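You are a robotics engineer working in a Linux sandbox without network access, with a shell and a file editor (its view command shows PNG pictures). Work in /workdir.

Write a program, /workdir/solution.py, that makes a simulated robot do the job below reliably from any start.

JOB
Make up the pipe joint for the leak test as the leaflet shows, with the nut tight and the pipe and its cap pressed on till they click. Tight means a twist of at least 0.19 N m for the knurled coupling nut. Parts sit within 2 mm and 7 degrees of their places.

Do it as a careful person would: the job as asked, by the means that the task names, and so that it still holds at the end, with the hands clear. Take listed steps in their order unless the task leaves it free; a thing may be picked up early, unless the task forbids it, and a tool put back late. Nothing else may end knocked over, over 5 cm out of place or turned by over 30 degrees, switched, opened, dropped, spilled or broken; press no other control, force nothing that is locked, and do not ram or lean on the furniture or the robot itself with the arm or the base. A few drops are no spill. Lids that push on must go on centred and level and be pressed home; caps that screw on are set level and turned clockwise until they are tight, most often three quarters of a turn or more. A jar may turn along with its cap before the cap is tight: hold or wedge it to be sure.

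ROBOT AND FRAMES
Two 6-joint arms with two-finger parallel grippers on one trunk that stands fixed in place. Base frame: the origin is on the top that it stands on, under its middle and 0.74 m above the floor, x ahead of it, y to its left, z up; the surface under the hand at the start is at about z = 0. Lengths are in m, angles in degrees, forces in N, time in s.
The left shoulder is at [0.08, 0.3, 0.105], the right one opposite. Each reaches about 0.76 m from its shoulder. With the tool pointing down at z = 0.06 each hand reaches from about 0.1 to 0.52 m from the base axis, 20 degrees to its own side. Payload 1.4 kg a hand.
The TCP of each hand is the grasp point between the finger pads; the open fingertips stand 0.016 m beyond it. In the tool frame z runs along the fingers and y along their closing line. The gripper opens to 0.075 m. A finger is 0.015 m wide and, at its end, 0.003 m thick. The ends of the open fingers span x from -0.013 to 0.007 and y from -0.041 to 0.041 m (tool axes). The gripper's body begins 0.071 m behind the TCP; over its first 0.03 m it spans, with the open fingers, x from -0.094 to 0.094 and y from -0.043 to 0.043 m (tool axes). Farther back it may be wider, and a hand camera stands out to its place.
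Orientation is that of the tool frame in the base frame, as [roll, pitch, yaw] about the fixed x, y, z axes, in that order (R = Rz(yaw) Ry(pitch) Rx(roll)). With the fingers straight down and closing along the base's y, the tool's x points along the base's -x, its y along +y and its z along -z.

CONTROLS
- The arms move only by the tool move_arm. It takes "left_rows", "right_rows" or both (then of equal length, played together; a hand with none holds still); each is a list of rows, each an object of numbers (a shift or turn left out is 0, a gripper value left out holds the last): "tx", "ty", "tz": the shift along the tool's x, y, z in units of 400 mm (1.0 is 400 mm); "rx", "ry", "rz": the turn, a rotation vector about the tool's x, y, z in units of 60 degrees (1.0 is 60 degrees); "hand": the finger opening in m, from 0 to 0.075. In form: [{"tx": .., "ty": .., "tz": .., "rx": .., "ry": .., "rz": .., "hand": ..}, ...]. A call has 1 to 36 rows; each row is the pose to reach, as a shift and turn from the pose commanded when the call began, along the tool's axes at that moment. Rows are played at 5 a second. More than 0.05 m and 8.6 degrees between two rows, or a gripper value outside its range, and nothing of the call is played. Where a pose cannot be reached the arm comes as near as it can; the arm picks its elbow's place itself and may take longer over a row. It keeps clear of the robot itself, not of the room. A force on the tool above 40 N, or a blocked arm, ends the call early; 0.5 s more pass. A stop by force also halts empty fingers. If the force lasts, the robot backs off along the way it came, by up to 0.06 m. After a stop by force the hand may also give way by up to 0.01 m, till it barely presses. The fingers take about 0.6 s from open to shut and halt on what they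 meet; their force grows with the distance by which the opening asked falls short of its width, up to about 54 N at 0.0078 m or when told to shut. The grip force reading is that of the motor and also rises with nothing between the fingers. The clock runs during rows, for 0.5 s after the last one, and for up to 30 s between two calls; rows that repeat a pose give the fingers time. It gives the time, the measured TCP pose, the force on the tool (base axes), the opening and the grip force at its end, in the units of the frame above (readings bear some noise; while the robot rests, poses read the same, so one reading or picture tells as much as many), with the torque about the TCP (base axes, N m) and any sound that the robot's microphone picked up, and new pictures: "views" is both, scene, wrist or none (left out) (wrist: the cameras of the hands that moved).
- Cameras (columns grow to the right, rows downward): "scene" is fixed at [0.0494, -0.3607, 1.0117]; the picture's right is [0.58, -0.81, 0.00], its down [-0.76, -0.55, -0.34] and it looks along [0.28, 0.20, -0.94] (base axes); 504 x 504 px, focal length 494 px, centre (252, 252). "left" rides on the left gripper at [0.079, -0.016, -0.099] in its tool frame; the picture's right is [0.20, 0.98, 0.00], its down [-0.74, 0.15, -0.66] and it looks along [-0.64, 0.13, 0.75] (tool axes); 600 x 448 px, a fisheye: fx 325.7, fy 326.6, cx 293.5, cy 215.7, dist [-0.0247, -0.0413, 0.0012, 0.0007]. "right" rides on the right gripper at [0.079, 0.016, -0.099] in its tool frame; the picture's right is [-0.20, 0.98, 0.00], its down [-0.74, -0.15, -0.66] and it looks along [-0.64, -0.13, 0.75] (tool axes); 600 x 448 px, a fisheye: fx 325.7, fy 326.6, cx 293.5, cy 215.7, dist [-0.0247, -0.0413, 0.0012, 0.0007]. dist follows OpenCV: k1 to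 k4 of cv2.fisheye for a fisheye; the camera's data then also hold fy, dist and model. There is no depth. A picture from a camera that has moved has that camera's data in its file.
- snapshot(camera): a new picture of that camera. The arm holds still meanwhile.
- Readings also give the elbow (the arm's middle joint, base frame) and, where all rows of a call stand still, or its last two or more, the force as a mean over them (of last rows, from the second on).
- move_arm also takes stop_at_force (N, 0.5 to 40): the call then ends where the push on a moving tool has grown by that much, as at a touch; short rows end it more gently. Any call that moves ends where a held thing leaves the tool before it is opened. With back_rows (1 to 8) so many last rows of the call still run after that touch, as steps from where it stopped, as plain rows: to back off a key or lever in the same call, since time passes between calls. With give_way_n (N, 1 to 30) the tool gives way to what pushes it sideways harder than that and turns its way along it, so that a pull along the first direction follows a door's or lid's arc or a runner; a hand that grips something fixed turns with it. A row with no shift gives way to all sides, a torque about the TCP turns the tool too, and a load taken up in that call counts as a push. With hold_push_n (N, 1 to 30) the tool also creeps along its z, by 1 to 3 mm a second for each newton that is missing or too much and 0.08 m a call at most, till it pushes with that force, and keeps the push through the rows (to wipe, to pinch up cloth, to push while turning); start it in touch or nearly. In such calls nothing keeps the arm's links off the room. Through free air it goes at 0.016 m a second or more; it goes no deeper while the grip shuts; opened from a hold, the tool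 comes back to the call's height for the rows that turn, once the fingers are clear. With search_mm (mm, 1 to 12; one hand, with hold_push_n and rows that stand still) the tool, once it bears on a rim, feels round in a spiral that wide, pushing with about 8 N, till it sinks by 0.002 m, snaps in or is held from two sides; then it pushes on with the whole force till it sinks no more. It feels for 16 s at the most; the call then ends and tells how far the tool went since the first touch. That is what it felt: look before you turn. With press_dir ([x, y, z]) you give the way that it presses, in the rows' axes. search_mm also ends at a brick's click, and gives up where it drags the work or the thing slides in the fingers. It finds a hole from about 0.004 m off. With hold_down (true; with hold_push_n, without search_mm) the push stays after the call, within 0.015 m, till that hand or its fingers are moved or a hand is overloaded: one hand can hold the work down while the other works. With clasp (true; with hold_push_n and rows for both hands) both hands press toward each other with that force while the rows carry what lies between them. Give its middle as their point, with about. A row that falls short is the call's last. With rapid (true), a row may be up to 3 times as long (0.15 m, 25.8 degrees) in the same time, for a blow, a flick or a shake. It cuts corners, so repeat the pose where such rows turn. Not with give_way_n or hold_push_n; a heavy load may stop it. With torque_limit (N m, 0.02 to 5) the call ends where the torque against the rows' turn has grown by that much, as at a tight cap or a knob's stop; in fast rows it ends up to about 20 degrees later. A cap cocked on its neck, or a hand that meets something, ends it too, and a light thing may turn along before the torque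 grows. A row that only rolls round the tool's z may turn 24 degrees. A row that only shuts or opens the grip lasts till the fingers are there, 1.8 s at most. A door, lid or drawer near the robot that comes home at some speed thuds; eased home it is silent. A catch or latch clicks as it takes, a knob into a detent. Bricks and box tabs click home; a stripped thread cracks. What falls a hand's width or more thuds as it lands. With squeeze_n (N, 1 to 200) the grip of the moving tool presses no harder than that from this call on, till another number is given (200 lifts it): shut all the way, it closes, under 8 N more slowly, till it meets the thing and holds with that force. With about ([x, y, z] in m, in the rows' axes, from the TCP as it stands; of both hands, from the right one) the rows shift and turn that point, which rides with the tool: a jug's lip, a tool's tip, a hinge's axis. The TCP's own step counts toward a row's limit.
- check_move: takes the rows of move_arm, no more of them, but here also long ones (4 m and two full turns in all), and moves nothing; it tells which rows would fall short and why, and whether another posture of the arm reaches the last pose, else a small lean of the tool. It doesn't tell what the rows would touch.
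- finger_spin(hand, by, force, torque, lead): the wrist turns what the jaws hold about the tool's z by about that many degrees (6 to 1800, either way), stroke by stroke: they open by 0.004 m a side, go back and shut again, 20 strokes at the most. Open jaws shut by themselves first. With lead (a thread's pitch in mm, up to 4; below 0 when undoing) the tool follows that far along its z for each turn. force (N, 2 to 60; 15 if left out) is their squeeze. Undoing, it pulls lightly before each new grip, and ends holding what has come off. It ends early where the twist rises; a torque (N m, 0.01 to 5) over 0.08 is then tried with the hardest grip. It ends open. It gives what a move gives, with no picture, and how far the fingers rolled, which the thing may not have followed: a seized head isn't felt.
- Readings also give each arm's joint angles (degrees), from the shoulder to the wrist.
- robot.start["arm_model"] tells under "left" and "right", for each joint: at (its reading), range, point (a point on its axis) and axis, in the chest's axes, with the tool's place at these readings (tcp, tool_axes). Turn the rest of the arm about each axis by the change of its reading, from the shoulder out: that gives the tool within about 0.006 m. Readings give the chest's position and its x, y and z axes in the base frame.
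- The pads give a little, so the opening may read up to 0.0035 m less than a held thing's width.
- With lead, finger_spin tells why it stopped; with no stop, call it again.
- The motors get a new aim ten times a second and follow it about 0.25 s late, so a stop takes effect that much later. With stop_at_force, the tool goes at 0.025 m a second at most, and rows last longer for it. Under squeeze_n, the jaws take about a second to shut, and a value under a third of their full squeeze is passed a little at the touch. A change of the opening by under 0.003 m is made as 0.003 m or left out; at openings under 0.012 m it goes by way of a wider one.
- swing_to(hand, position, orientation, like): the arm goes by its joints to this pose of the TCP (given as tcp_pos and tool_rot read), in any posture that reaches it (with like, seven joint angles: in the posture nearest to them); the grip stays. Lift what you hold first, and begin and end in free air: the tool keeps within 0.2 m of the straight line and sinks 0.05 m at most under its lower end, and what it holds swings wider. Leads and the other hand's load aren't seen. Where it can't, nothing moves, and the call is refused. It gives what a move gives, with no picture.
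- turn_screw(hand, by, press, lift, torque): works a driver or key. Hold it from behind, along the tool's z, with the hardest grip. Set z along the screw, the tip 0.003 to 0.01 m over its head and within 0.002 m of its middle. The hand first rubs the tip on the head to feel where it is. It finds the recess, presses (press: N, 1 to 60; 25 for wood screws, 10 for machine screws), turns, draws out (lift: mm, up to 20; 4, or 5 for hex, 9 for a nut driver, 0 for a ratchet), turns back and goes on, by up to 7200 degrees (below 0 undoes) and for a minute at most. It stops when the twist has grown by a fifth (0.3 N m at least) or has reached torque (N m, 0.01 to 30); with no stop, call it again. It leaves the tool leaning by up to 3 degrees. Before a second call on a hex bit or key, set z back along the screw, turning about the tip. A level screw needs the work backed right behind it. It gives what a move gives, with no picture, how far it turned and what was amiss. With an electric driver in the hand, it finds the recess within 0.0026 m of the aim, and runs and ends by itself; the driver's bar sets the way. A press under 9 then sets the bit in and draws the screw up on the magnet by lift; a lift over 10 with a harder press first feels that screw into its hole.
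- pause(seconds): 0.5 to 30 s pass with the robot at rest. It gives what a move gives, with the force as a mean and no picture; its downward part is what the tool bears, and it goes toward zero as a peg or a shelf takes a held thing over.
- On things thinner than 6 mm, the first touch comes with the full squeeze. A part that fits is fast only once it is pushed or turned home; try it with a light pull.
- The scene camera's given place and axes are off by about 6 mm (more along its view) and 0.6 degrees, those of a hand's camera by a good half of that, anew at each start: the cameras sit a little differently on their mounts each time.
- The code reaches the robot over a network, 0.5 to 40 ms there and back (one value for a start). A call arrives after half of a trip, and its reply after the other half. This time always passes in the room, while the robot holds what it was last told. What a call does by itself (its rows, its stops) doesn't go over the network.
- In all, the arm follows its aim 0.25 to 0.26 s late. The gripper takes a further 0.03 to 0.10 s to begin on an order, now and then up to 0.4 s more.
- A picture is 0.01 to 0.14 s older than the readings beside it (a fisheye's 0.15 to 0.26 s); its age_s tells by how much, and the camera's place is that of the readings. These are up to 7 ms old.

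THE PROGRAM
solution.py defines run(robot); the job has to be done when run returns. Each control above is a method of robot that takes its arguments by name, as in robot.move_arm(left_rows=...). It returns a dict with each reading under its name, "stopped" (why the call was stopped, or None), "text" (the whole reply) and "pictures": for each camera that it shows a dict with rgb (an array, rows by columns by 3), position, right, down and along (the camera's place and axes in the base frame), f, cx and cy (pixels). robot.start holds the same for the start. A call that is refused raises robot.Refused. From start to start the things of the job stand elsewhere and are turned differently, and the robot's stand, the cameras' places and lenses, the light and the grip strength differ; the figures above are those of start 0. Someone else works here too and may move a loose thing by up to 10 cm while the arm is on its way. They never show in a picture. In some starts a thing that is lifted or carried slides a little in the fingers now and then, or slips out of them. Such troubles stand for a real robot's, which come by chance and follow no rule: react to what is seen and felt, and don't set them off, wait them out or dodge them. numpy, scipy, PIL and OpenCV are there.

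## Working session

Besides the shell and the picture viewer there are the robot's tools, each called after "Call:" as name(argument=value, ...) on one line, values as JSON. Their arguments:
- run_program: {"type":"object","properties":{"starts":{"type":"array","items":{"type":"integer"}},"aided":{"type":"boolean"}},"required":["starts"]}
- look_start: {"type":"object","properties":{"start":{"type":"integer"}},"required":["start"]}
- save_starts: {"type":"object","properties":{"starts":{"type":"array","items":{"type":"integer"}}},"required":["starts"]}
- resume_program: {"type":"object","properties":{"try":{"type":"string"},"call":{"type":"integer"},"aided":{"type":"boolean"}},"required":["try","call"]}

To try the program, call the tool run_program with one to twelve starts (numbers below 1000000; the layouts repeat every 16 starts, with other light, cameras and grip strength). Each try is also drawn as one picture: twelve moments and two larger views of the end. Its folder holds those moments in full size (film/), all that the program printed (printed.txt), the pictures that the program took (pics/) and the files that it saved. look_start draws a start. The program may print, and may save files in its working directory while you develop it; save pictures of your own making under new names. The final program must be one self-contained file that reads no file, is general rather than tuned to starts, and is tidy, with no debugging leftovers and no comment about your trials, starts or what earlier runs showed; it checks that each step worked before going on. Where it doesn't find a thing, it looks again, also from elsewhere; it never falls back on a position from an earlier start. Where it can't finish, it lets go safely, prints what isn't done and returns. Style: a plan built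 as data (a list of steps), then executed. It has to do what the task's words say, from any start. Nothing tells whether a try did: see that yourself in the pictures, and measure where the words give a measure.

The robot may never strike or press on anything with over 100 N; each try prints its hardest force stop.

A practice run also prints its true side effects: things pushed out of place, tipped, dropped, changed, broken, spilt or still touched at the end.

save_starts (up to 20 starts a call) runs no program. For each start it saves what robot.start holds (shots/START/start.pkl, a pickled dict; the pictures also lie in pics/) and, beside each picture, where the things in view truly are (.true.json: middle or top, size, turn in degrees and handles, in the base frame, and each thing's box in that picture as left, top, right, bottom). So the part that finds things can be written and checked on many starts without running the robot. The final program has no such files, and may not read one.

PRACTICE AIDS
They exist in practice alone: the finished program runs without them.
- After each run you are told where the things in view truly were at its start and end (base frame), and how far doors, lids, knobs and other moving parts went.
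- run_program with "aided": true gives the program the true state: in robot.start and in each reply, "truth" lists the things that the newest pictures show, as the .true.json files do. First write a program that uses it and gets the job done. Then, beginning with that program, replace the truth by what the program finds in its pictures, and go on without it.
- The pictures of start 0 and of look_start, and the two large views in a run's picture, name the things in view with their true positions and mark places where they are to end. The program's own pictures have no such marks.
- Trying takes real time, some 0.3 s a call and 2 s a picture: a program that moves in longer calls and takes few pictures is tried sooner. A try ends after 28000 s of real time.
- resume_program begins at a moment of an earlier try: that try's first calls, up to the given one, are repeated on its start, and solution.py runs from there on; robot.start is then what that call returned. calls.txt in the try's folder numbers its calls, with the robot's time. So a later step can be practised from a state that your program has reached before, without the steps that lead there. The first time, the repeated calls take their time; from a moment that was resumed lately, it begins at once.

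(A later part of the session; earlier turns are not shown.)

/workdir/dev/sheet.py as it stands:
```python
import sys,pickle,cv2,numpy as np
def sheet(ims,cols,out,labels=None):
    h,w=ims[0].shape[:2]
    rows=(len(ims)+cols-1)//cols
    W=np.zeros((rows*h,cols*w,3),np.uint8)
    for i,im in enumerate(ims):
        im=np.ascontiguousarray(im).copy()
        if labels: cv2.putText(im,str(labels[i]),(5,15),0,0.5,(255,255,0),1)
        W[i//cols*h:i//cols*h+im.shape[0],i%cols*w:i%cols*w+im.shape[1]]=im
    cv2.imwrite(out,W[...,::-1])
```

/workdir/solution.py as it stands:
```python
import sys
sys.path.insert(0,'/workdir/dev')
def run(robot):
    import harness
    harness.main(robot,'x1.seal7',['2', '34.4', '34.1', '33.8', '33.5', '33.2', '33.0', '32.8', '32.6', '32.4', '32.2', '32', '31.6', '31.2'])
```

```bash
cd /workdir; cat src/c_vision.py src/d_belief.py
```

```text
# ---------------------------------------------------------------- pictures

class Thing:
    """A shape at a pose: in the base frame, or in the tool frame while it is held.

    It was expected at its first pose, give or take doubt (six standard deviations, about the pivot).
    """

    def __init__(self, kind, pose, doubt=spread(0.001, 0.001, 0.001), held=False, pivot=None):
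        self.kind, self.shape, self.held = kind, SHAPES[kind], held
        self.pose = self.expected = pose
        self.firmness = lever((pose.p if pivot is None else pivot) - pose.p) / np.asarray(doubt)[:, None]
        self.match = self.support = 0.0

    def at(self, pose):
        return Thing(self.kind, pose)

    def may_hide(self, other, eye):
        if isinstance(self.shape, (Plate, Fingertips)):
            return False
        middles = [t.pose(t.shape.height / 2 * UP) - eye for t in (self, other)]
        sizes = [np.hypot(t.shape.radius, t.shape.height / 2) / np.linalg.norm(m) for t, m in zip((self, other), middles)]
        return angle_between(*middles) * DEG < np.arcsin(np.minimum(sizes, 1)).sum()

    def hides(self, points, eye):
        back = self.pose.inv()
        return self.shape.hides(back(points), back(eye))


class View:
    """One picture, its lens and the pose of its camera (x right, y down, z along the view)."""

    def __init__(self, picture):
        self.rgb = np.asarray(picture["rgb"])
        axes = np.array([picture["right"], picture["down"], picture["along"]], float).T
        self.pose = Pose(picture["position"], Rotation.from_matrix(axes).as_matrix())
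        self.focal = np.array([picture["f"], picture.get("fy", picture["f"])], float)
        self.centre = np.array([picture["cx"], picture["cy"]], float)
        self.dist = np.array(picture["dist"], float) if picture.get("model") == "fisheye" else None
        self.size = np.array(self.rgb.shape[1::-1])
        v, u = np.indices(self.rgb.shape[:2])
        self.rim = (np.hypot(u - self.centre[0], v - self.centre[1]) > 285).astype(np.uint8)
        self.hand, self.blind = np.zeros_like(self.rim), self.rim
        self.maps, self._gradients = self._channel_maps(), {}

    def _channel_maps(self):
        """The picture, white-balanced and levelled on its bright greys, in each colour channel."""
        rgb = self.rgb.astype(np.float32)
        sample = rgb[::4, ::4].reshape(-1, 3)
        sample = sample[sample.max(1) < 250]
        level = sample.mean(1)
        white = np.median(sample[level >= np.percentile(level, 65)], 0)
        self.colour = (rgb / white * (white.mean() / max(white.mean(), 150.0))).astype(np.float32)
        return np.stack([self.colour ** g @ w for w, g in zip(CHANNELS, GAMMAS)], -1)

    def _bend(self, theta):
        t2, k = theta * theta, self.dist
        return 1 + t2 * (k[0] + t2 * (k[1] + t2 * (k[2] + t2 * k[3])))

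    def pixels(self, local):
        if self.dist is None:
            return local[..., :2] / np.maximum(local[..., 2:], 1e-6) * self.focal + self.centre
        r = np.maximum(np.hypot(local[..., 0], local[..., 1]), 1e-12)
        theta = np.minimum(np.arctan2(r, local[..., 2]), 1.4)
        return local[..., :2] * (theta * self._bend(theta) / r)[..., None] * self.focal + self.centre

    def project(self, points):
        return self.pixels((np.asarray(points, float) - self.pose.p) @ self.pose.R)

    def rays(self, uv):
        m = (np.asarray(uv, float) - self.centre) / self.focal
        if self.dist is None:
            return unit(np.concatenate([m, np.ones_like(m[..., :1])], -1)) @ self.pose.R.T
        d = np.maximum(np.linalg.norm(m, axis=-1, keepdims=True), 1e-12)
        theta = d
        for _ in range(10):
            theta = np.minimum(d / self._bend(theta), 1.4)
        return np.concatenate([m * np.sin(theta) / d, np.cos(theta)], -1) @ self.pose.R.T

    def on_level(self, uv, z):
        rays = self.rays(uv)
        return self.pose.p + rays * (z - self.pose.p[2]) / np.minimum(rays[..., 2:], -1e-3)

    def blind_to_hand(self, opening, mount):
        """Marks the pixels that the gripper covers."""
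        self.hand = np.zeros_like(self.rim)
        for side in (-1, 1):
            for hull in FINGER_HULLS:
                corners = (hull + [0, opening / 2, 0]) * [1, side, 1]
                pixels = np.round(self.pixels(mount.inv()(corners))).astype(np.int32)
                cv2.fillConvexPoly(self.hand, cv2.convexHull(pixels), 1)
        self.hand[int(self.centre[1]) + 120:] = 1
        self.hand = cv2.dilate(self.hand, np.ones((13, 13), np.uint8))
        self.blind = self.rim | self.hand

    def shows(self, uv, margin=3):
        inside = ((uv >= margin) & (uv <= self.size - 1 - margin)).all(-1)
        at = np.clip(np.round(uv), 0, self.size - 1).astype(int)
        return inside & (self.blind[at[..., 1], at[..., 0]] == 0)

    def read(self, uv, channel):
        """Interpolated values at uv (points, samples, 2), each point in its own channel."""
        x = np.clip(uv[..., 0], 0, self.size[0] - 1.001)
        y = np.clip(uv[..., 1], 0, self.size[1] - 1.001)
        i, j = x.astype(int), y.astype(int)
        x, y, c, m = x - i, y - j, channel[:, None], self.maps
        return (m[j, i, c] * (1 - x) + m[j, i + 1, c] * x) * (1 - y) + (m[j + 1, i, c] * (1 - x) + m[j + 1, i + 1, c] * x) * y

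    def outline(self, thing, others=(), spacing_px=3.0):
        """The edges of a thing that the camera can see, their pixels and their inward normals."""
        eye = self.pose.p
        spacing = spacing_px * np.linalg.norm(thing.pose.p - eye) / self.focal[0]
        edges = thing.shape.edges(thing.pose.inv()(eye), spacing).placed(thing.pose)
        uv = self.project(edges.point)
        keep = self.shows(uv)
        edges, uv = edges[keep], uv[keep]
        along = unit(self.project(edges.point + 1e-4 * edges.along) - uv)
        normal = np.c_[-along[:, 1], along[:, 0]]
        normal *= np.sign(((self.project(edges.point + 1e-4 * edges.inward) - uv) * normal).sum(1))[:, None]
        keep = np.ones(len(uv), bool)
        for other in others:
            if other is not thing and len(uv) and other.may_hide(thing, eye):
                keep &= ~other.hides(edges.point + 0.3 * MM * unit(eye - edges.point), eye)
        return edges[keep], uv[keep], normal[keep]

    def slopes(self, edges, uv, normal, reach):
        """How steeply each point's channel rises along its normal, pooled with its neighbours on the curve."""
        offsets = np.arange(-reach - 2, reach + 2.01, 0.5)
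        line = uv[:, None] + offsets[:, None] * normal[:, None]
        side = np.c_[-normal[:, 1], normal[:, 0]][:, None]
        values = sum(self.read(line + k * side, edges.channel) for k in (-1, 0, 1)) / 3
        slope = 2 * ndimage.gaussian_filter1d(values, 1.6, axis=1, order=1, mode="nearest")
        gamma = GAMMAS[edges.channel]
        light = self.read(line[:, ::2], np.full(len(uv), LIGHT)).mean(1) ** (1 / GAMMAS[LIGHT])
        slope *= self.shows(line, 1) / (gamma * np.maximum(light, 0.15) ** (gamma - 1))[:, None]
        joined = ((np.diff(edges.curve) == 0) & (np.linalg.norm(np.diff(uv, axis=0), axis=1) < 15))[:, None]
        pooled, count = slope.copy(), np.ones((len(uv), 1))
        pooled[1:] += 0.6 * joined * slope[:-1]
        pooled[:-1] += 0.6 * joined * slope[1:]
        count[1:] += 0.6 * joined
        count[:-1] += 0.6 * joined
        return offsets[3:-3], (pooled / count)[:, 3:-3]

    def find_edges(self, edges, uv, normal, reach):
        """For each point, how far along its normal the real edge lies, and how well that shows (0 to 1)."""
        offsets, slope = self.slopes(edges, uv, normal, reach)
        left, mid, right = slope[:, :-2], slope[:, 1:-1], slope[:, 2:]
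        peaks = np.where((mid >= left) & (mid > right) & (mid > 0), mid, 0)
        best = np.argmax(peaks * np.exp(-0.5 * (offsets[1:-1] / (0.7 * reach)) ** 2), 1)
        rows = np.arange(len(uv))
        a, b, c = left[rows, best], mid[rows, best], right[rows, best]
        shift = offsets[1:-1][best] + 0.25 * np.clip((a - c) / np.minimum(a - 2 * b + c, -1e-9), -1, 1)
        return shift, np.clip((peaks[rows, best] - 0.003) / 0.02, 0, 1)

    def shift_rates(self, points, normal):
        """Pixels along the normal for each metre that a point moves along x, y and z."""
        uv = self.project(points)
        return np.stack([((self.project(points + 1e-5 * e) - uv) * normal).sum(1) / 1e-5 for e in np.eye(3)], 1)

    def sight(self, thing, others, reach, held=False):
        """Measures a thing against its edges: (pose in the camera's frame, firmness, firmness times the shift seen).

        Sets the thing's match (the share of its visible outline that lies on an edge) and support (in points).
        """
        self.blind = self.rim if held else self.rim | self.hand
        edges, uv, normal = self.outline(thing, others)
        thing.match = thing.support = 0.0
        if len(uv) < 10:
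            return None
        shift, weight = self.find_edges(edges, uv, normal, reach)
        rates = self.shift_rates(edges.point, normal)
        J = np.c_[rates @ self.pose.R, np.cross(edges.point - thing.pose.p, rates) @ self.pose.R]
        curves, index = np.unique(edges.curve, return_inverse=True)
        member = np.eye(len(curves))[index]
        scale = np.linalg.norm(rates, axis=1) @ member / member.sum(0)
        bias = np.hypot(0.2, scale * np.where(curves >= PLATE_CURVES, 0.35 * MM, 0.1 * MM))
        J = np.c_[J, member]
        loose = reach / scale.mean() * np.r_[np.ones(3), np.full(3, 1 / max(thing.shape.radius, thing.shape.height))]
        prior = np.diag(np.r_[loose, bias] ** -2.0)
        step = np.zeros(J.shape[1])
        for _ in range(4):
            w = weight / (1 + ((shift - J @ step) / (reach / 3)) ** 2) / (0.35 * reach) ** 2
            H, g = J.T @ (J * w[:, None]), J.T @ (w * shift)
            step = np.linalg.solve(H + prior, g)
        thing.support = float((np.minimum(2 * weight, 1) * (np.abs(shift) < 1.2)).sum())
        thing.match = thing.support / len(uv)
        gain = np.linalg.solve((H + prior)[6:, 6:], np.c_[H[6:, :6], g[6:]])
        values, vectors = np.linalg.eigh(H[:6, :6] - H[:6, 6:] @ gain[:, :6])
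        root = np.sqrt(np.maximum(values, 1e-6))
        target = vectors.T @ (g[:6] - H[:6, 6:] @ gain[:, 6]) / root * (values > 1e-3)
        return self.pose.inv() @ thing.pose, root[:, None] * vectors.T, target

    def gradients(self, blur):
        """Each channel's slope along the columns and rows, blurred and taken against the light there."""
        if blur not in self._gradients:
            maps = cv2.GaussianBlur(self.maps, (0, 0), blur)
            light = np.maximum(maps[..., LIGHT:LIGHT + 1], 1e-6) ** (1 / GAMMAS[LIGHT])
            level = GAMMAS * np.maximum(light, 0.15) ** (GAMMAS - 1) / (blur * (1 - (self.rim | self.hand))[..., None] + 1e-9)
            self._gradients[blur] = [np.gradient(maps, axis=axis) / level for axis in (1, 0)]
        return self._gradients[blur]

    def scan(self, kind, middle, radius, height, yaws=(0,), blur=1.5, others=(), count=4):
        """The upright poses within radius of middle whose outlines follow the picture's edges best."""
        self.blind = self.rim | self.hand
        along_u, along_v = self.gradients(blur)
        cell, found = 0.04, []
        cells = cell * np.arange(-np.ceil(radius / cell - 0.5), np.ceil(radius / cell - 0.5) + 0.5)
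        for x, y in ((x, y) for x in cells for y in cells if np.hypot(x, y) < radius + 0.7 * cell):
            place = np.array([middle[0] + x, middle[1] + y, height])
            distance = np.linalg.norm(place - self.pose.p)
            if distance > SIGHT or not self.shows(self.project(place), -40):
                continue
            steps = np.linspace(-cell / 2, cell / 2, int(cell * self.focal[0] / distance / blur) + 2)
            shifts = np.stack(np.meshgrid(steps, steps), -1).reshape(-1, 2)
            for yaw in yaws:
                pose = Pose(place, turn(yaw * UP))
                edges, uv, normal = self.outline(Thing(kind, pose), others, 2 + 2 * blur)
                if len(uv) < 8:
                    continue
                rates = np.stack([(self.project(edges.point + MM * e) - uv) / MM for e in np.eye(3)[:2]])
                at = np.clip(np.round(uv + np.tensordot(shifts, rates, 1)), 0, self.size - 1).astype(int)
                where = at[..., 1], at[..., 0], edges.channel
                slope = along_u[where] * normal[:, 0] + along_v[where] * normal[:, 1]
                score = np.clip(slope / CONTRAST[edges.channel], -0.5, 1).sum(1) / (len(uv) + 12)
                found.append((score.max(), pose.shifted(np.r_[shifts[score.argmax()], 0])))
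        best = []
        for _, pose in sorted(found, key=lambda f: -f[0]):
            if len(best) < count and all(np.linalg.norm(pose.minus(b) * [1, 1, 1, 0, 0, 0.03]) > 0.008 for b in best):
                best.append(pose)
        return best

    def refine(self, thing, reaches, others=()):
        """Draws one thing onto the edges with the camera held fixed."""
        for reach in reaches:
            sighting = self.sight(thing, others, reach, thing.held)
            if sighting is None:
                return
            A = np.vstack([sighting[1] @ twice(self.pose.R.T), thing.firmness])
            b = np.r_[sighting[2], thing.firmness @ thing.expected.minus(thing.pose)]
            thing.pose = thing.pose.moved(np.linalg.lstsq(A, b, rcond=None)[0])


# ---------------------------------------------------------------- where the hand and the things truly are

JOINTS = [0, 1, 3, 4, 5, 6]
# What lies between the readings and the truth: each joint's offset, its sag under gravity (per N m)
# and its play; the base's shift and lean; the camera's shift and turn on its mount.
ERROR_MEAN = np.r_[np.zeros(6), np.array([0, 0.1, 0.07, 0.4, 0.2, 0]) * DEG,
                   np.array([-0.15, -0.06, -0.06, -0.08, -0.08, -0.08]) * DEG,
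                   np.array([12, 0, -5]) * MM, np.array([0, -0.8, 0]) * DEG, np.zeros(6)]
ERROR_DOUBT = np.r_[np.array([0.001, 1.2, 1.2, 4, 3, 4]) * DEG, np.array([0.001, 0.1, 0.1, 0.4, 0.3, 0.001]) * DEG,
                    np.full(6, 0.12 * DEG), spread(0.001, 5, 0.5), spread(3, 3, 0.35, 0.35)]
ERRORS = len(ERROR_MEAN)
SLACK = spread(0.5, 0.5, 0.15, 0.15)


class Chain:
    """The arm's six joints as its model gives them."""

    def __init__(self, model, chest):
        self.at, self.range = (np.radians(model[key])[JOINTS] for key in ("at", "range"))
        self.points = np.array(model["point"])[JOINTS] + chest
        self.axes = unit(np.array(model["axis"])[JOINTS])
        self.tool = Pose(np.array(model["tcp"]) + chest, Rotation.from_matrix(np.array(model["tool_axes"]).T).as_matrix())

    def frames(self, q):
        """A point on each joint's axis, the axes, and the tool."""
        link, points, axes = Pose(), [], []
        for point, axis, angle in zip(self.points, self.axes, q - self.at):
            points.append(link(point))
            axes.append(link.R @ axis)
            link = link @ hinge(point, axis * angle)
        return np.array(points), np.array(axes), link @ self.tool

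    def solve(self, goal, q, margin=2 * DEG):
        """Joint angles near q that put the tool at goal, and by how much (m) they miss."""
        weight = np.r_[1, 1, 1, 0.15, 0.15, 0.15]
        low, high = self.range[:, 0] + margin, self.range[:, 1] - margin
        for _ in range(30):
            points, axes, tool = self.frames(q)
            miss = goal.minus(tool) * weight
            if np.linalg.norm(miss) < 1e-5:
                break
            rates = joint_rates(points, axes, tool.p) * weight[:, None]
            step = np.linalg.solve(rates.T @ rates + 1e-5 * np.eye(6), rates.T @ miss)
            q = np.clip(q + step / max(1, np.abs(step).max() / 0.4), low, high)
        return q, float(np.linalg.norm(miss))


def joint_rates(points, axes, at):
    return np.hstack([np.cross(axes, at - points), axes]).T


class Posture:
    """The arm at joint angles q, with the tool as it is read and the side of its play that each joint leans on."""

    def __init__(self, chain, q, lean, tool=None):
        self.q, self.lean = q, lean
        self.points, self.axes, modelled = chain.frames(q)
        self.tool = tool or modelled
        p = self.points
        centres = np.array([p[0], (p[1] + p[2]) / 2, (p[2] + p[3]) / 2, p[4], p[5], modelled([-0.04, 0, -0.09])])
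        weights = -9.81 * np.array([0, 1.5, 1.0, 0.45, 0.4, 0.6])[:, None] * UP
        gravity = [np.cross(centres[i:] - p[i], weights[i:]).sum(0) @ self.axes[i] for i in range(6)]
        self.bends = np.hstack([np.eye(6), np.diag(gravity), np.diag(lean)])

    def error(self, errors):
        """Takes the tool as it is read to where it truly is."""
        total = Pose(errors[18:21], turn(errors[21:24]))
        for point, axis, angle in zip(self.points, self.axes, self.bends @ errors[:18]):
            total = total @ hinge(point, axis * angle)
        return total


class Shot:
    """What one picture told: for each thing, its pose in the camera's frame and how firmly that is known."""

    def __init__(self, posture, slack_doubt):
        self.posture, self.slack_doubt = posture, slack_doubt
        self.slack = np.zeros(6)
        self.sightings = {}


class Belief:
    """A least-squares fit of the arm's errors and the things' poses to all pictures so far."""

    def __init__(self, mount):
        self.given_mount = mount
        self.errors = ERROR_MEAN.copy()
        self.shots, self.things = [], []
        self.covariance, self.slot = np.diag(ERROR_DOUBT ** 2), {}

    @property
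    def mount(self):
        return self.given_mount.moved(self.errors[24:])

    def tool_of(self, shot):
        return (shot.posture.error(self.errors) @ shot.posture.tool).moved(shot.slack)

    def doubt(self, thing):
        i = self.slot.get(thing)
        return np.full(6, np.inf) if i is None else np.sqrt(np.diag(self.covariance)[i:i + 6])

    def _terms(self, shot, robust):
        """The shot's rows of the fit: the columns they use, their rates (slack last) and their misses."""
        tool, posture = self.tool_of(shot), shot.posture
        camera = tool @ self.mount
        rates = np.zeros((6, ERRORS + 6))
        rates[:, :18] = joint_rates(posture.points, posture.axes, posture.tool(self.mount.p)) @ posture.bends
        rates[:, 18:24] = lever(camera.p)
        rates[:, 24:ERRORS] = twice(tool.R)
        rates[:, ERRORS:] = lever(camera.p - tool.p)
        in_hand = np.zeros_like(rates)
        in_hand[:, 24:ERRORS] = np.eye(6)
        things = [thing for thing in shot.sightings if thing in self.slot]
        A, b = np.zeros((6 * len(things) + 6, ERRORS + 6 * len(things) + 6)), []
        for k, thing in enumerate(things):
            seen, firmness, target = shot.sightings[thing]
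            eye, eye_rates = (self.mount, in_hand) if thing.held else (camera, rates)
            miss = target - firmness @ (eye.inv() @ thing.pose).minus(seen)
            weight = (1 + miss @ miss / 16) ** -0.5 if robust else 1
            own = weight * firmness @ twice(eye.R.T)
            through_eye = -own @ lever(thing.pose.p - eye.p) @ eye_rates
            rows = slice(6 * k, 6 * k + 6)
            A[rows, :ERRORS], A[rows, -6:] = through_eye[:, :ERRORS], through_eye[:, ERRORS:]
            A[rows, ERRORS + 6 * k:ERRORS + 6 * k + 6] = own
            b.append(weight * miss)
        A[-6:, -6:] = np.diag(1 / shot.slack_doubt)
        columns = np.concatenate([np.arange(ERRORS)] + [self.slot[thing] + np.arange(6) for thing in things])
        return columns, A, np.concatenate(b + [-shot.slack / shot.slack_doubt])

    def _add(self, H, g, shot, robust):
        """Adds the shot to the normal equations with its slack eliminated; returns how to get that back."""
        columns, A, b = self._terms(shot, robust)
        N, n = A.T @ A, A.T @ b
        gain = np.linalg.solve(N[-6:, -6:], np.c_[N[-6:, :-6], n[-6:]])
        H[np.ix_(columns, columns)] += N[:-6, :-6] - N[:-6, -6:] @ gain[:, :-1]
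        g[columns] += n[:-6] - N[:-6, -6:] @ gain[:, -1]
        return lambda step: gain[:, -1] - gain[:, :-1] @ step[columns]

    def _past(self):
        self.slot = {thing: ERRORS + 6 * k for k, thing in enumerate(self.things)}
        size = ERRORS + 6 * len(self.things)
        H, g = np.zeros((size, size)), np.zeros(size)
        H[:ERRORS, :ERRORS] = np.diag(ERROR_DOUBT ** -2.0)
        g[:ERRORS] = (ERROR_MEAN - self.errors) / ERROR_DOUBT ** 2
        for thing, i in self.slot.items():
            block = thing.firmness.T @ thing.firmness
            H[i:i + 6, i:i + 6] = block
            g[i:i + 6] = block @ thing.expected.minus(thing.pose)
        return H, g, [(shot, self._add(H, g, shot, True)) for shot in self.shots]

    def _step(self, step):
        self.errors = self.errors + step[:ERRORS]
        for thing, i in self.slot.items():
            thing.pose = thing.pose.moved(step[i:i + 6])

    def settle(self, rounds=1):
        for _ in range(rounds):
            H, g, slacks = self._past()
            self.covariance = np.linalg.inv(H)
            step = self.covariance @ g
            self._step(step)
            for shot, slack_step in slacks:
                shot.slack = shot.slack + slack_step(step)

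    def in_view(self, shot, view, things):
        """Sets the view's camera, and returns a stand-in for each thing at its place in the base frame."""
        tool = self.tool_of(shot)
        view.pose = tool @ self.mount
        return {thing: thing.at(tool @ thing.pose if thing.held else thing.pose) for thing in things}

    def fit(self, shot, view, things, reaches, hiding=()):
        """Draws the things' outlines onto the picture's edges, seeking these over ever fewer pixels."""
        if shot in self.shots:
            self.shots.remove(shot)
        self.things += [thing for thing in things if thing not in self.things]
        past, pull, _ = self._past()
        for reach in reaches:
            placed = self.in_view(shot, view, list(things) + list(hiding))
            shot.sightings = {}
            for thing in things:
                sighting = view.sight(placed[thing], placed.values(), reach, thing.held)
                thing.match, thing.support = placed[thing].match, placed[thing].support
                if sighting and (reach > 3 or thing.match > 0.3):
                    shot.sightings[thing] = sighting
            H, g = past.copy(), pull.copy()
            slack_step = self._add(H, g, shot, False)
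            step = np.linalg.solve(H, g)
            pull = pull - past @ step
            self._step(step)
            shot.slack = shot.slack + slack_step(step)
        self.shots.append(shot)
        self.settle()
        self.in_view(shot, view, ())

    def forget(self, thing):
        if thing in self.things:
            self.things.remove(thing)
            self.settle()
```

```bash
cd /workdir; cat src/e_hand.py src/f_scene.py; cat dev/harness.py dev/build.py
```

```text
# ---------------------------------------------------------------- moving the hand

WIDE = 0.075
ROW_SHIFT, ROW_TURN = 0.4, 60 * DEG
# How far each joint trails its command against friction.
FRICTION = np.array([0.25, 0.3, 0.4, 0.4, 0.35, 0.3]) * DEG


class Trouble(Exception):
    """A step that did not work."""


def facing(heading, tilt):
    """The tool's turn with the fingers down, leaning outward by tilt along a heading (degrees)."""
    return turn(heading * DEG * UP) @ turn([0, -tilt * DEG, 0]) @ np.diag([-1.0, 1, -1])


def between(a, b, step, turn_step=7 * DEG):
    """Poses in even steps from a (left out) to b."""
    change = b.minus(a)
    count = int(max(1, np.ceil(np.linalg.norm(change[:3]) / step), np.ceil(np.linalg.norm(change[3:]) / turn_step)))
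    return [a.moved(change * k / count) for k in range(1, count + 1)]


class Hand:
    """The right hand, moved in true base coordinates."""

    def __init__(self, robot):
        self.robot = robot
        self.chain = Chain(robot.start["arm_model"]["right"], np.array(robot.start["chest position"]))
        self.q, self.lean, self.sounds = None, np.zeros(6), ""
        self.note(robot.start)
        self.command = self.read
        self.belief = Belief(self.read.inv() @ View(robot.start["pictures"]["right"]).pose)

    def note(self, reply):
        q = np.radians(reply["right_joint angles"])[JOINTS]
        if self.q is not None:
            self.lean = np.clip(self.lean + (q - self.q) / (0.25 * DEG), -1, 1)
        self.q = q
        self.read = Pose(reply["right_tcp_pos"], Rotation.from_euler("xyz", reply["right_tool_rot"], degrees=True).as_matrix())
        self.force, self.torque = np.array(reply["right_ft_force"]), np.array(reply["right_ft_torque"])
        self.opening, self.stopped, self.text = reply["right_opening"], reply.get("stopped"), reply.get("text", "")
        self.picture = reply.get("pictures", {}).get("right")

    def call(self, control, **arguments):
        self.note(getattr(self.robot, control)(**arguments))

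    def error(self, posture):
        """Takes a read pose to the true one; near the last picture, also by what only that picture showed."""
        error = posture.error(self.belief.errors)
        if not self.belief.shots:
            return error
        last = self.belief.shots[-1]
        nearness = np.exp(-np.sum((posture.tool.minus(last.posture.tool) / np.repeat([0.08, 0.35], 3)) ** 2))
        return (error @ posture.tool).moved(nearness * last.slack) @ posture.tool.inv()

    @property
    def tool(self):
        return self.error(Posture(self.chain, self.q, self.lean, self.read)) @ self.read

    def reading_at(self, goal, q=None):
        """What the pose will read with the tool truly at goal, the joint angles there, and how far they miss."""
        q = self.q if q is None else q
        read, miss = goal, 0.0
        for _ in range(3):
            read = self.error(Posture(self.chain, q, self.lean, read)).inv() @ goal
            q, miss = self.chain.solve(read, q)
        return read, q, miss

    def heading_of(self, place):
        return float(np.degrees(np.arctan2(*(place - self.chain.points[0])[1::-1])))

    def play(self, poses, opening=None, **options):
        """Commands a run of read poses, one to a row."""
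        for first in range(0, len(poses), 36):
            rows, batch = [], poses[first:first + 36]
            for pose in batch:
                local = self.command.inv() @ pose
                values = np.r_[local.p / ROW_SHIFT, rotvec(local.R) / ROW_TURN]
                rows.append(dict(zip(("tx", "ty", "tz", "rx", "ry", "rz"), values.tolist())))
                if opening is not None:
                    rows[-1]["hand"] = float(np.clip(opening, 0, WIDE))
            self.call("move_arm", right_rows=rows, **options)
            self.command = self.read if "now the measured" in self.text else batch[-1]
            if self.stopped:
                break

    def path(self, goals, step):
        poses, q = [self.command], self.q
        for goal in goals:
            read, q, _ = self.reading_at(goal, q)
            poses += between(poses[-1], read, step)
        return poses[1:], q

    def move(self, *goals, step=0.035, rest=1, **options):
        """Goes in straight lines through true poses, and rests for so many rows at the last."""
        poses, _ = self.path(goals, step)
        self.play(poses + poses[-1:] * rest, **options)

    def ease(self, *goals, step=0.003, shake=3.0, steady=(0, 0, 0.01), free=True, **options):
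        """Like move, but shakes the joints out of their friction on the way, about a steady point of the tool."""
        poses, q = self.path(goals, step)
        points, axes, tool = self.chain.frames(q)
        patterns = FRICTION * (1 - 2 * np.indices([2] * 6).reshape(6, -1).T)
        quietest = patterns[np.linalg.norm(patterns @ joint_rates(points, axes, tool(steady))[:3].T, axis=1).argmin()]
        twitch = shake * joint_rates(points, axes, tool.p) @ quietest
        sizes = [1] * len(poses) + [1, 0.8, 0.65, 0.5, 0.35, 0.2, 0, 0]
        poses += poses[-1:] * 8
        self.play([pose.moved(twitch * size * (-1) ** k) for k, (pose, size) in enumerate(zip(poses, sizes))], **options)
        if free and not self.stopped:
            self.command = self.command.moved(0.5 * self.read.minus(self.command))

    def shift(self, shift, **options):
        self.move(self.tool.shifted(shift), **options)

    def grip(self, opening, rows=4, **options):
        self.play([self.command] * rows, opening, **options)

    def shot(self):
        """A picture from where the hand rests, and a Shot to hold what it shows."""
        picture = self.picture or self.robot.snapshot(camera="right")["pictures"]["right"]
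        self.picture = None
        view = View(picture)
        shot = Shot(Posture(self.chain, self.q, self.lean, view.pose @ self.belief.given_mount.inv()), SLACK)
        view.blind_to_hand(self.opening, self.belief.mount)
        self.belief.in_view(shot, view, ())
        return shot, view


# ---------------------------------------------------------------- finding the things

REACHES = (12, 8, 5, 3, 2, 2)
BOARD_TOP = 0.008


class Scene:
    """The things by name, kept in step with the pictures."""

    def __init__(self, hand):
        self.hand, self.belief = hand, hand.belief
        self.things = {}
        self.fingertips = Thing("fingertips", Pose(), held=True)
        self.shot = self.view = None

    def __getitem__(self, name):
        return self.things[name]

    def put(self, name, thing):
        self.things[name] = thing
        return thing

    def pose_of(self, name):
        thing = self.things[name]
        return self.hand.tool @ thing.pose if thing.held else thing.pose

    def look(self):
        self.shot, self.view = self.hand.shot()
        self.refit()

    def refit(self, reaches=REACHES):
        things = list(self.things.values()) + [self.fingertips] * (self.hand.opening > WIDE - MM)
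        self.belief.fit(self.shot, self.view, things, reaches)

    def stand_ins(self, but=None):
        placed = self.belief.in_view(self.shot, self.view, self.things.values())
        return [placed[thing] for name, thing in self.things.items() if name != but]

    def candidates(self, name, kind, middle, radius, heights, doubt):
        """Fits of a shape near middle in the last picture, the best first."""
        others, flat = self.stand_ins(but=name), not isinstance(SHAPES[kind], Turned)
        yaws = np.arange(0, 90 if kind == "stand" else 180, 6) * DEG if flat else (0,)
        rough = flat or kind == "fitting"
        fits = []
        for height in heights:
            for pose in self.view.scan(kind, middle, radius, height, yaws, 4 if rough else 1.5, others):
                fits.append(Thing(kind, pose, doubt))
                self.view.refine(fits[-1], (14, 10, 7, 5, 3, 2, 2) if rough else (5, 3, 2, 2), others)
        return sorted(fits, key=lambda fit: -fit.support * fit.match / (fit.support + 15))

    def adopt(self, name, fit, height, doubt):
        """Takes a fit in the last picture for the thing, which stands upright at about that height."""
        upright = Pose(np.r_[fit.pose.p[:2], height], aligning(fit.pose.axis, UP) @ fit.pose.R)
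        thing = self.put(name, Thing(fit.kind, upright, doubt))
        self.belief.things.append(thing)
        self.shot.sightings[thing] = self.view.sight(fit, self.stand_ins(but=name), 2)
        self.belief.settle(3)
        self.refit((4, 3, 2, 2))

    def ahead(self):
        """The middle of the stretch of table that the last picture shows."""
        return self.view.on_level(self.view.centre - [0, 50], 0.0)

    def find_stand(self):
        for fitting in self.candidates("stand", "fitting", self.ahead(), 0.2, [0], spread(30, 20, 5))[:2]:
            fits = self.candidates("stand", "stand", fitting.pose.p, 0.01, [fitting.pose.p[2]], spread(30, 20, 5, 10))
            if fits and fits[0].match > 0.55 and fits[0].support > 60:
                self.adopt("stand", fits[0], 0.0, spread(100, 0.3, 0.1, 20))
                return True
        return False

    def find_board(self, name):
        fits = self.candidates(name, "board", self.ahead(), 0.12, [0], spread(30, 10, 2, 10))
        if fits and fits[0].match > 0.7 and fits[0].support > 50:
            self.adopt(name, fits[0], 0.0, spread(100, 0.3, 0.1, 20))
        return name in self.things

    def find_part(self, name, middle, radius):
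        fits = self.candidates(name, name, middle, radius, [0.012], spread(20, 6, 0.5))
        if fits and fits[0].match > 0.6 and fits[0].support > 25:
            self.adopt(name, fits[0], 0.012, spread(100, 6, 0.3))
        return name in self.things
import sys,os,pickle,time,traceback,importlib,re
import numpy as np, cv2
import sol
from sol import *
np.set_printoptions(precision=2,suppress=True,linewidth=200)
LOG=None
def say(*a):
    print(*a,file=LOG,flush=True)
U=np.array([1e3,1e3,1e3,1/DEG,1/DEG,1/DEG])
class Rec:
    def __init__(s,robot,n=0):
        s.robot=robot;s.start=robot.start;s.Refused=robot.Refused;s.n=n;s.truth={};s.log=[];s.keep(robot.start)
    def keep(s,r):
        for t in r.get('truth',[]) or []: s.truth[t['name']]=t
    def __getattr__(s,name):
        f=getattr(s.robot,name)
        def call(**kw):
            s.n+=1;r=f(**kw);s.keep(r)
            rr=dict(r);rr['pictures']={k:{a:b for a,b in v.items() if a!='rgb'} for k,v in r.get('pictures',{}).items()}
            s.log.append((s.n,name,kw,rr))
            o={k:v for k,v in kw.items() if not k.endswith('rows')};rows=kw.get('right_rows')
            extra=' | '.join(l for l in r.get('text','').split('\n') if l and not re.match(r'(t:|left_|right_|chest|pict|Pict|truth|right joints allow)',l))
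            say(f'#{s.n}',name,len(rows) if rows else '',o,('hand %.4f'%rows[-1]['hand']) if rows and 'hand' in rows[-1] else '','t',r.get('t'),r.get('right_tcp_pos'),'F',r.get('right_ft_force'),'T',r.get('right_ft_torque'),'o',r.get('right_opening'),r.get('right_gripper_force'),extra[:400])
            return r
        return call
REC=None
def truth(name):
    for k,t in REC.truth.items():
        if k.endswith(name) or (name=='liner' and 'liner' in k): return '%s c=%s tilt=%s z=%s size=%s'%(name,np.array(t['centre'])*1e3,t.get('tilt'),np.array(t.get('foot_top_z',0))*1e3,np.array(t['size'])*1e3)
def draw(scene,tag):
    v=scene.view;k=1.5
    im=cv2.resize((255*(v.rgb/255.)**.7).astype(np.uint8),None,fx=k,fy=k,interpolation=cv2.INTER_CUBIC)
    P=scene.belief.in_view(scene.shot,v,scene.things.values())
    for t,p in P.items():
        v.blind=v.rim if t.held else v.rim|v.hand
        e,uv,n=v.outline(p,P.values())
        if len(e)<2: continue
        s,w=v.find_edges(e,uv,n,2)
        for u,ss,ww in zip(uv,s,w):
            cv2.circle(im,tuple(np.round(((u+.5)*k-.5)*16).astype(int)),8,(0,255,0) if ww>0.2 and abs(ss)<1 else (255,0,255),-1,cv2.LINE_AA,4)
    cv2.putText(im,f'{REC.n} {tag}',(5,20),0,.6,(255,255,0),2)
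    cv2.imwrite(f'ov_{REC.n:03d}.jpg',im[:520,:,::-1],[cv2.IMWRITE_JPEG_QUALITY,90])
def report(scene,tag=''):
    say('   look',tag,'slack',scene.shot.slack*U,' '.join(f'{n}:{t.match:.2f}/{t.support:.0f}' for n,t in scene.things.items() if t.support>0))
    draw(scene,tag)
def checkpoint(state,tag):
    h=state.hand;r=h.robot;h.robot=None;v=state.scene.view;state.scene.view=None
    pickle.dump((state,REC.n,REC.truth),open(f'cp_{tag}.pkl','wb'));h.robot=r;state.scene.view=v
    say('== checkpoint',tag,'call',REC.n);print('checkpoint',tag,REC.n)
def restore(path):
    state,REC.n,REC.truth=pickle.load(open('/workdir/runs/'+path,'rb'));state.hand.robot=REC
    if not hasattr(state.hand,'command'): state.hand.command=state.hand.read
    return state
def main(robot,script,args):
    global LOG,REC
    LOG=open('log.txt','w');REC=Rec(robot)
    try:
        name,_,fn=script.partition('.')
        getattr(importlib.import_module(name),fn or 'run')(REC,*args)
    except Exception:
        say(traceback.format_exc());print(traceback.format_exc()[-600:])
    pickle.dump((robot.start,REC.log),open('log.pkl','wb'))
import glob,sys
src=''.join(open(f).read() for f in sorted(glob.glob('/workdir/src/[a-z]_*.py')))
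open('/workdir/dev/sol.py','w').write(src)
if len(sys.argv)>1 and sys.argv[1]=='final': open('/workdir/solution.py','w').write(src)
else:
    open('/workdir/solution.py','w').write(f'''import sys
sys.path.insert(0,'/workdir/dev')
def run(robot):
    import harness
    harness.main(robot,{sys.argv[1]!r},{sys.argv[2:]!r})
''')
```

```bash
cd /workdir; cat dev/x1.py; cat dev/lg.sh dev/ov.py dev/raw.py
```

```text
from harness import *
import harness as H
class St: pass
def station(hand,heading,r,z,tilt):
    return Pose(np.r_[hand.chain.points[0][:2]+r*np.array([np.cos(heading*DEG),np.sin(heading*DEG)]),z],facing(heading,tilt))
def over(hand,c,back,z,tilt,dh=0):
    h=hand.heading_of(c)+dh
    return Pose([c[0]-back*np.cos(h*DEG),c[1]-back*np.sin(h*DEG),z],facing(h,tilt))
def look(s,tag=''):
    s.scene.look();report(s.scene,tag)
def survey(robot):
    s=St();s.hand=hand=Hand(robot);s.scene=sc=Scene(hand)
    look(s,'start');say('mount',hand.belief.errors[24:]*U,sc.fingertips.match)
    h0=hand.heading_of(hand.tool.p)
    hand.move(station(hand,h0,0.21,0.19,10),station(hand,17,0.2,0.19,8),views='wrist');look(s)
    say(sc.find_stand());report(sc)
    c=sc['stand'].pose.p
    for back,z,t,dh in ((0.03,0.16,10,0),(0.02,0.15,28,0),(0.02,0.15,15,35)):
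        hand.move(over(hand,c,back,z,t,dh),views='wrist');look(s)
    for b,h,r,names in (('ring board',50,0.34,('seal','thrust ring','grip ring','liner')),('coupling board',-27,0.25,('pipe','nut','cap'))):
        hand.move(station(hand,h,r,0.18,15),views='wrist');look(s)
        say(sc.find_board(b))
        for dh in (0,8,-8):
            if dh: hand.move(station(hand,h+dh,r,0.17,15),views='wrist');look(s)
            for n in names:
                if n not in sc.things: say(n,sc.find_part(n,sc[b].pose.p,0.11))
            report(sc)
            if dh and all(n in sc.things for n in names): break
    for n,t in sc.things.items(): say(n,t.pose.p*1e3,hand.belief.doubt(t)*U,truth(n))
    say(hand.belief.errors[:18]/DEG)
    return s
def grasp_pose(hand,axis_point,tilt,dh=0,depth=0.012):
    R=facing(hand.heading_of(axis_point)+dh,tilt);return Pose(axis_point-R@[0,0,depth],R)
def servo(s,goal_fn,tol=0.7,n=4,tag=''):
    for i in range(n):
        look(s,tag);e=goal_fn().minus(s.hand.tool)*U;say('   err',e)
        if np.abs(e[:3]).max()<tol: break
        s.hand.ease(goal_fn(),views='wrist')
def hold(s,name,at):
    sc=s.scene;hand=s.hand;local=hand.tool.inv()@sc[name].pose
    ax=unit(local.axis*[1,0,1]);g=local(at*UP)*[1,0,1]
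    R=aligning(local.axis,ax)@local.R
    sc.put(name,Thing(name,Pose(g-ax*at,R),np.r_[np.array([1.5,.3,1.5])*MM,np.array([.5,3,.5])*DEG],held=True,pivot=g))
def put_pose(s,name,foot,dh=0,axis=UP):
    hand=s.hand;loc=s.scene[name].pose
    tilt=np.degrees(np.arctan2(-loc.axis[0],-loc.axis[2]))
    R=facing(hand.heading_of(foot)+dh,tilt);R=aligning(R@loc.axis,axis)@R
    return Pose(foot-R@loc.p,R)
def run(robot):
    s=survey(robot);hand,sc=s.hand,s.scene
    checkpoint(s,'survey')
    g=lambda:grasp_pose(hand,sc['pipe'].pose(0.1*UP),25,depth=0.004)
    hand.move(g().shifted(g().R@[0,0,-0.05]),views='wrist');look(s)
    hand.move(g(),views='wrist',step=0.015);servo(s,g,1.0)
    hand.grip(0,squeeze_n=40);hold(s,'pipe',0.1);look(s,'gripped');say(truth('pipe'))
    hand.shift(0.05*UP,step=0.008,views='wrist');look(s,'lifted');say(truth('pipe'),sc.pose_of('pipe').p*1e3,sc['pipe'].pose.axis)
    p=lambda z:put_pose(s,'pipe',sc['stand'].pose(z*UP))
    hand.move(Pose(np.r_[hand.tool.p[:2]*.5+p(.11).p[:2]*.5-[.03,0],p(.11).p[2]],hand.tool.R),p(.11),views='wrist');look(s)
    hand.move(p(.092),views='wrist');servo(s,lambda:p(.092));say(truth('pipe'),truth('stand'))
    checkpoint(s,'pipe_over')
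    for z in (.08,.072,.066,.06,.05,.04,.03):
        hand.move(p(z),step=0.004,views='wrist');look(s,str(z));say('   ',(sc['stand'].pose.inv()@sc.pose_of('pipe')).p*1e3,truth('pipe'))
        if sc.pose_of('pipe').p[2]>z+0.008: break
    checkpoint(s,'pipe_end')
def press(robot):
    s=restore('006_start0/cp_pipe_end.pkl');hand,sc=s.hand,s.scene
    hand.grip(0,squeeze_n=200)
    for i in range(7):
        hand.shift(-0.008*UP,step=0.002,rest=2,views='wrist');say(truth('pipe'),truth('stand'))
        if 'click' in hand.text: break
    say(hand.text)
    hand.shift(0.008*(i+1)*UP,step=0.004,rest=2,views='wrist');say(truth('pipe'))
    hand.grip(WIDE,views='wrist');say(truth('pipe'))
    c=sc['stand'].pose.p
    hand.move(over(hand,c,0.04,0.19,20),views='wrist');say(truth('pipe'))
    sc.put('pipe',Thing('pipe',sc['stand'].pose.shifted(0.04*UP),spread(1,4,2)));del sc.things['thrust ring']
    look(s);say((sc['stand'].pose.inv()@sc.pose_of('pipe')).p*1e3,sc['pipe'].pose.axis)
    checkpoint(s,'pipe_in')
def dither(hand,goal,amp=(4,3,2.2,1.5,1,.5),**kw):
    read=hand.reading_at(goal)[0]
    poses=[]
    for k,a in enumerate(amp):
        q=hand.q+(-1)**k*a*0.2*DEG*np.ones(6)
        d=hand.chain.frames(q)[2].minus(hand.chain.frames(hand.q)[2])
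        poses+=[read.moved(d)]
    hand.play(poses+[read,read],**kw)
def seal(robot):
    s=restore('007_start0/cp_pipe_in.pkl');hand,sc=s.hand,s.scene
    g=lambda:grasp_pose(hand,sc['seal'].pose(0.003*UP),22,depth=0.011)
    hand.move(over(hand,sc['stand'].pose.p,0.08,0.19,20),g().shifted([0,0,0.12]),g().shifted([0,0,0.03]),views='wrist');look(s)
    hand.move(g(),views='wrist',step=0.01);servo(s,g,0.8)
    checkpoint(s,'seal_around')
    hand.grip(0.040,views='wrist');look(s)
    for o in (0.036,0.033,0.030):
        hand.grip(o,views='wrist');say(truth('seal'));look(s)
    checkpoint(s,'seal_grip')
    hold(s,'seal',0.003)
    hand.shift(0.03*UP,step=0.006,views='wrist');look(s,'lifted');say(truth('seal'),sc.pose_of('seal').p*1e3,sc['seal'].pose.axis)
    p=lambda z:put_pose(s,'seal',sc['pipe'].pose(z*UP))
    hand.move(Pose(np.r_[hand.tool.p[:2]*.8+p(.14).p[:2]*.2,p(.14).p[2]],hand.tool.R),p(.14),views='wrist');look(s)
    hand.move(p(.126),views='wrist');servo(s,lambda:p(.126));say(truth('seal'),truth('pipe'))
    checkpoint(s,'seal_over')
    for z in (.12,.114,.106,.09):
        hand.move(p(z),step=0.003,views='wrist');look(s,str(z));say('   ',(sc['pipe'].pose.inv()@sc.pose_of('seal')).p*1e3,truth('seal'))
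    checkpoint(s,'seal_end')
def seal2(robot):
    s=restore('008_start0/cp_seal_around.pkl');hand,sc=s.hand,s.scene
    G=hand.tool.shifted(-0.0015*UP);old=sc['seal']
    for sq in (2,4,8,16):
        hand.move(G,opening=0.042,views='wrist');look(s)
        hand.grip(0,squeeze_n=sq,rows=10,views='wrist');hold(s,'seal',0.003);look(s,'sq %d'%sq)
        hand.shift(0.02*UP,step=0.004,views='wrist');look(s,'lifted');say(truth('seal'))
        hand.call('pause',seconds=3);look(s,'lifted');say(truth('seal'))
        hand.move(G,step=0.004);hand.grip(0.042,views='wrist');say(truth('seal'));sc.put('seal',Thing('seal',old.pose,spread(2,1,1)))
def rows_of(base,poses):
    rows=[]
    for pose in poses:
        l=base.inv()@pose;rows.append(dict(zip(("tx","ty","tz","rx","ry","rz"),np.r_[l.p/.4,rotvec(l.R)/(60*DEG)].tolist())))
    return rows
def settle_test(robot):
    s=restore('007_start0/cp_pipe_in.pkl');hand,sc=s.hand,s.scene
    import t5
    st,L=t5.calls(('006_start0',28),('007_start0',39))
    cmd=t5.read_pose(st)
    for n,name,kw,r in L:
        if name=='move_arm':
            row=kw['right_rows'][-1];cmd=cmd@Pose(np.array([row.get(k,0) for k in('tx','ty','tz')])*.4,turn(np.radians(60)*np.array([row.get(k,0) for k in('rx','ry','rz')])))
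    rng=np.random.default_rng(0);G0=hand.read.shifted([0.02,0.006,0.02])
    hand.call('move_arm',right_rows=rows_of(cmd,between(cmd,G0,.02)));cmd=G0
    def jd(G,dq):
        p,a,_=hand.chain.frames(hand.q);return G.moved(joint_rates(p,a,G.p)@(dq*DEG))
    sg=np.array([1,1,1,-1,1,1.]);b=np.array([.25,.3,.4,.4,.35,.3])
    def wob(G,A,n,per): return [G.moved(np.r_[0,0,0,G.R@(A*DEG*(1-k/n)*np.array([np.cos(k*2*np.pi/per),np.sin(k*2*np.pi/per),0]))]) for k in range(n)]
    strat={'plain':lambda G:[G],
     'alt8':lambda G:[jd(G,sg*b*4*(1-k/8)*(-1)**k) for k in range(8)],
     'alt16':lambda G:[jd(G,sg*b*4*(1-k/16)*(-1)**k) for k in range(16)],
     'slow16':lambda G:[jd(G,sg*b*3*(1-k/16)*(-1)**(k//2)) for k in range(16)],
     'wob12':lambda G:wob(G,2,12,4),'wob24':lambda G:wob(G,2,24,6),
     'above':lambda G:[G.shifted(UP*z*MM) for z in (10,10,8,6,4,2)],
     'alt30':lambda G:[jd(G,sg*b*3*(1-k/30)*(-1)**k) for k in range(30)],}
    for name,f in strat.items():
        E=[]
        for i in range(8):
            G=G0.shifted(rng.uniform(-2.5,2.5,3)*MM)
            hand.call('move_arm',right_rows=rows_of(cmd,f(G)+[G,G]));cmd=G
            E.append(hand.read.minus(G)*U)
        E=np.array(E);say('RES',name,'mean',E.mean(0),'std',E.std(0))

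def seal3(robot):
    s=restore('007_start0/cp_pipe_in.pkl');hand,sc=s.hand,s.scene
    g=lambda:grasp_pose(hand,sc['seal'].pose(0.003*UP),20,depth=0.008)
    hand.move(over(hand,sc['stand'].pose.p,0.08,0.19,20),g().shifted([0,0,0.12]),g().shifted([0,0,0.03]),views='wrist');look(s)
    hand.ease(g().shifted(0.012*UP),views='wrist',step=0.01,opening=0.05);look(s)
    hand.ease(g(),views='wrist');servo(s,g,0.6)
    checkpoint(s,'seal_around')
    hand.grip(0,squeeze_n=200,views='wrist');say(truth('seal'))
    hold(s,'seal',0.003);look(s);checkpoint(s,'seal_grip')
    for dz in (.003,.005,.02):
        hand.ease(hand.tool.shifted(dz*UP),step=0.002,views='wrist');look(s,'lifted');say(truth('seal'),sc.pose_of('seal').p*1e3,sc['seal'].pose.axis)
        if hand.stopped: return
    p=lambda z:put_pose(s,'seal',sc['pipe'].pose(z*UP))
    hand.move(Pose(np.r_[hand.tool.p[:2]*.8+p(.14).p[:2]*.2,p(.14).p[2]],hand.tool.R),p(.14),views='wrist');look(s)
    hand.ease(p(.126),views='wrist');servo(s,lambda:p(.126),.5);say(truth('seal'),truth('pipe'))
    checkpoint(s,'seal_over')
    for z in (.119,.114,.106,.09):
        hand.ease(p(z),step=0.002,free=False,views='wrist');look(s,str(z));say('   ',(sc['pipe'].pose.inv()@sc.pose_of('seal')).p*1e3,truth('seal'))
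    checkpoint(s,'seal_end')
    hand.grip(0.05,views='wrist');say(truth('seal'))
    hand.move(over(hand,sc['stand'].pose.p,0.04,0.19,20),views='wrist');say(truth('seal'))
def seal4(robot,o,dz='0',sq='200'):
    s=restore('012_start0/cp_seal_around.pkl');hand,sc=s.hand,s.scene
    if float(dz): hand.ease(hand.tool.shifted(float(dz)*MM*UP))
    hand.grip(0.038);hand.grip(float(o)*MM,squeeze_n=float(sq),views='wrist');say(truth('seal'))
    hand.ease(hand.tool.shifted(0.012*UP),step=0.003,shake=2,views='wrist');say(truth('seal'))
    for i in range(6):
        hand.grip(None,rows=10,views='wrist');say(truth('seal'))
        if hand.stopped: return
def seal5(robot):
    s=restore('012_start0/cp_seal_around.pkl');hand,sc=s.hand,s.scene
    hand.ease(hand.tool.shifted(1*MM*UP))
    hand.grip(0.038);hand.grip(0,squeeze_n=1,rows=12,views='wrist');say(truth('seal'))
    hand.grip(None,rows=10,views='wrist');say(truth('seal'))
    hand.ease(hand.tool.shifted(0.012*UP),step=0.003,shake=2,views='wrist');say(truth('seal'))
    for sq in (1,1,2,2,3,3,4,4,6,6,9,9):
        hand.grip(0,rows=15,squeeze_n=sq,views='wrist');say(truth('seal'))
        if hand.stopped or hand.opening<0.03: return
def seal6(robot,o):
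    s=restore('012_start0/cp_seal_around.pkl');hand,sc=s.hand,s.scene
    hand.ease(hand.tool.shifted(0*MM*UP))
    hand.grip(0.038);hand.grip(float(o)*MM,views='wrist');say(truth('seal'))
    G=hand.command
    for i in range(1,11):
        hand.play([G.shifted(i*1.5*MM*UP)],views='wrist');say(truth('seal'))
        if hand.stopped: return
    for i in range(3):
        hand.grip(None,rows=15,views='wrist');say(truth('seal'))
def tr(name):
    return [t for k,t in H.REC.truth.items() if k.endswith(name)][0]
def seal7(robot,shake,*os):
    s=restore('012_start0/cp_seal_around.pkl');hand,sc=s.hand,s.scene
    G=hand.tool.shifted(0.5*MM*UP)
    def st():
        t=tr('seal');return '[o %.1f f %.1f z %.0f t %d xy %.0f %.0f%s]'%(hand.opening*1e3,H.REC.log[-1][3]['right_gripper_force'],t['centre'][2]*1e3,t['tilt'],t['centre'][0]*1e3,t['centre'][1]*1e3,' LEFT' if hand.stopped else '')
    for o in os:
        hand.ease(G,opening=0.040);out=[]
        hand.grip(float(o)*MM,views='wrist');out.append(st())
        hand.ease(G.shifted(0.009*UP),step=0.003,shake=float(shake),views='wrist');out.append(st())
        hand.ease(G.shifted(0.012*UP),G.shifted(0.009*UP),step=0.0003,shake=2,views='wrist');out.append(st())
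        hand.ease(G,step=0.003,shake=2);hand.grip(0.040,views='wrist');out.append(st())
        say('RES',o,*out)
        if tr('seal')['tilt'] not in (0,180) or abs(tr('seal')['centre'][2]-.023)>.001: break
cd /workdir/runs; d=${1:-$(ls | tail -1)}; echo $d; sed 's/ring board:[^ ]* //; s/coupling board:[^ ]* //; s/'"'"'views'"'"': '"'"'wrist'"'"'//; s/move_arm/mv/; s/size=[^]]*]//g' $d/log.txt
import sys,glob,cv2,os
from sheet import sheet
d=sorted(glob.glob('/workdir/runs/%03d_start%s'%(int(sys.argv[1].split('_')[0]),sys.argv[1].split('_')[1] if '_' in sys.argv[1] else '*')))[0]
a=sys.argv[2:];crop=False;raw=False
if a and a[0]=='c': crop=True;a=a[1:]
fs=[f'{d}/ov_{int(n):03d}.jpg' for n in a] or sorted(glob.glob(d+'/ov_*.jpg'))[-6:]
ims=[cv2.imread(f)[...,::-1] for f in fs]
if crop: sheet([i[100:500,250:650] for i in ims],4,'/workdir/pics/o.png',[os.path.basename(f) for f in fs])
else: sheet([cv2.resize(i,None,fx=.85,fy=.85,interpolation=cv2.INTER_AREA) for i in ims],2,'/workdir/pics/o.png')
import sys,glob,cv2,os,numpy as np
from sheet import sheet
# raw.py run box k files...
d=sorted(glob.glob('/workdir/runs/%03d_start%s'%(int(sys.argv[1].split('_')[0]),sys.argv[1].split('_')[1] if '_' in sys.argv[1] else '*')))[0]
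x0,y0,x1,y1=map(int,sys.argv[2].split(','));k=float(sys.argv[3])
fs=sorted(glob.glob(d+'/pics/*_right.png'))
if sys.argv[4:]: fs=[fs[int(i)] for i in sys.argv[4:]]
ims=[cv2.resize((255*(cv2.imread(f)[y0:y1,x0:x1,::-1]/255.)**.7).astype(np.uint8),None,fx=k,fy=k,interpolation=cv2.INTER_CUBIC) for f in fs]
sheet(ims,max(1,int(1650//ims[0].shape[1])),'/workdir/pics/o.png',[os.path.basename(f) for f in fs])
```

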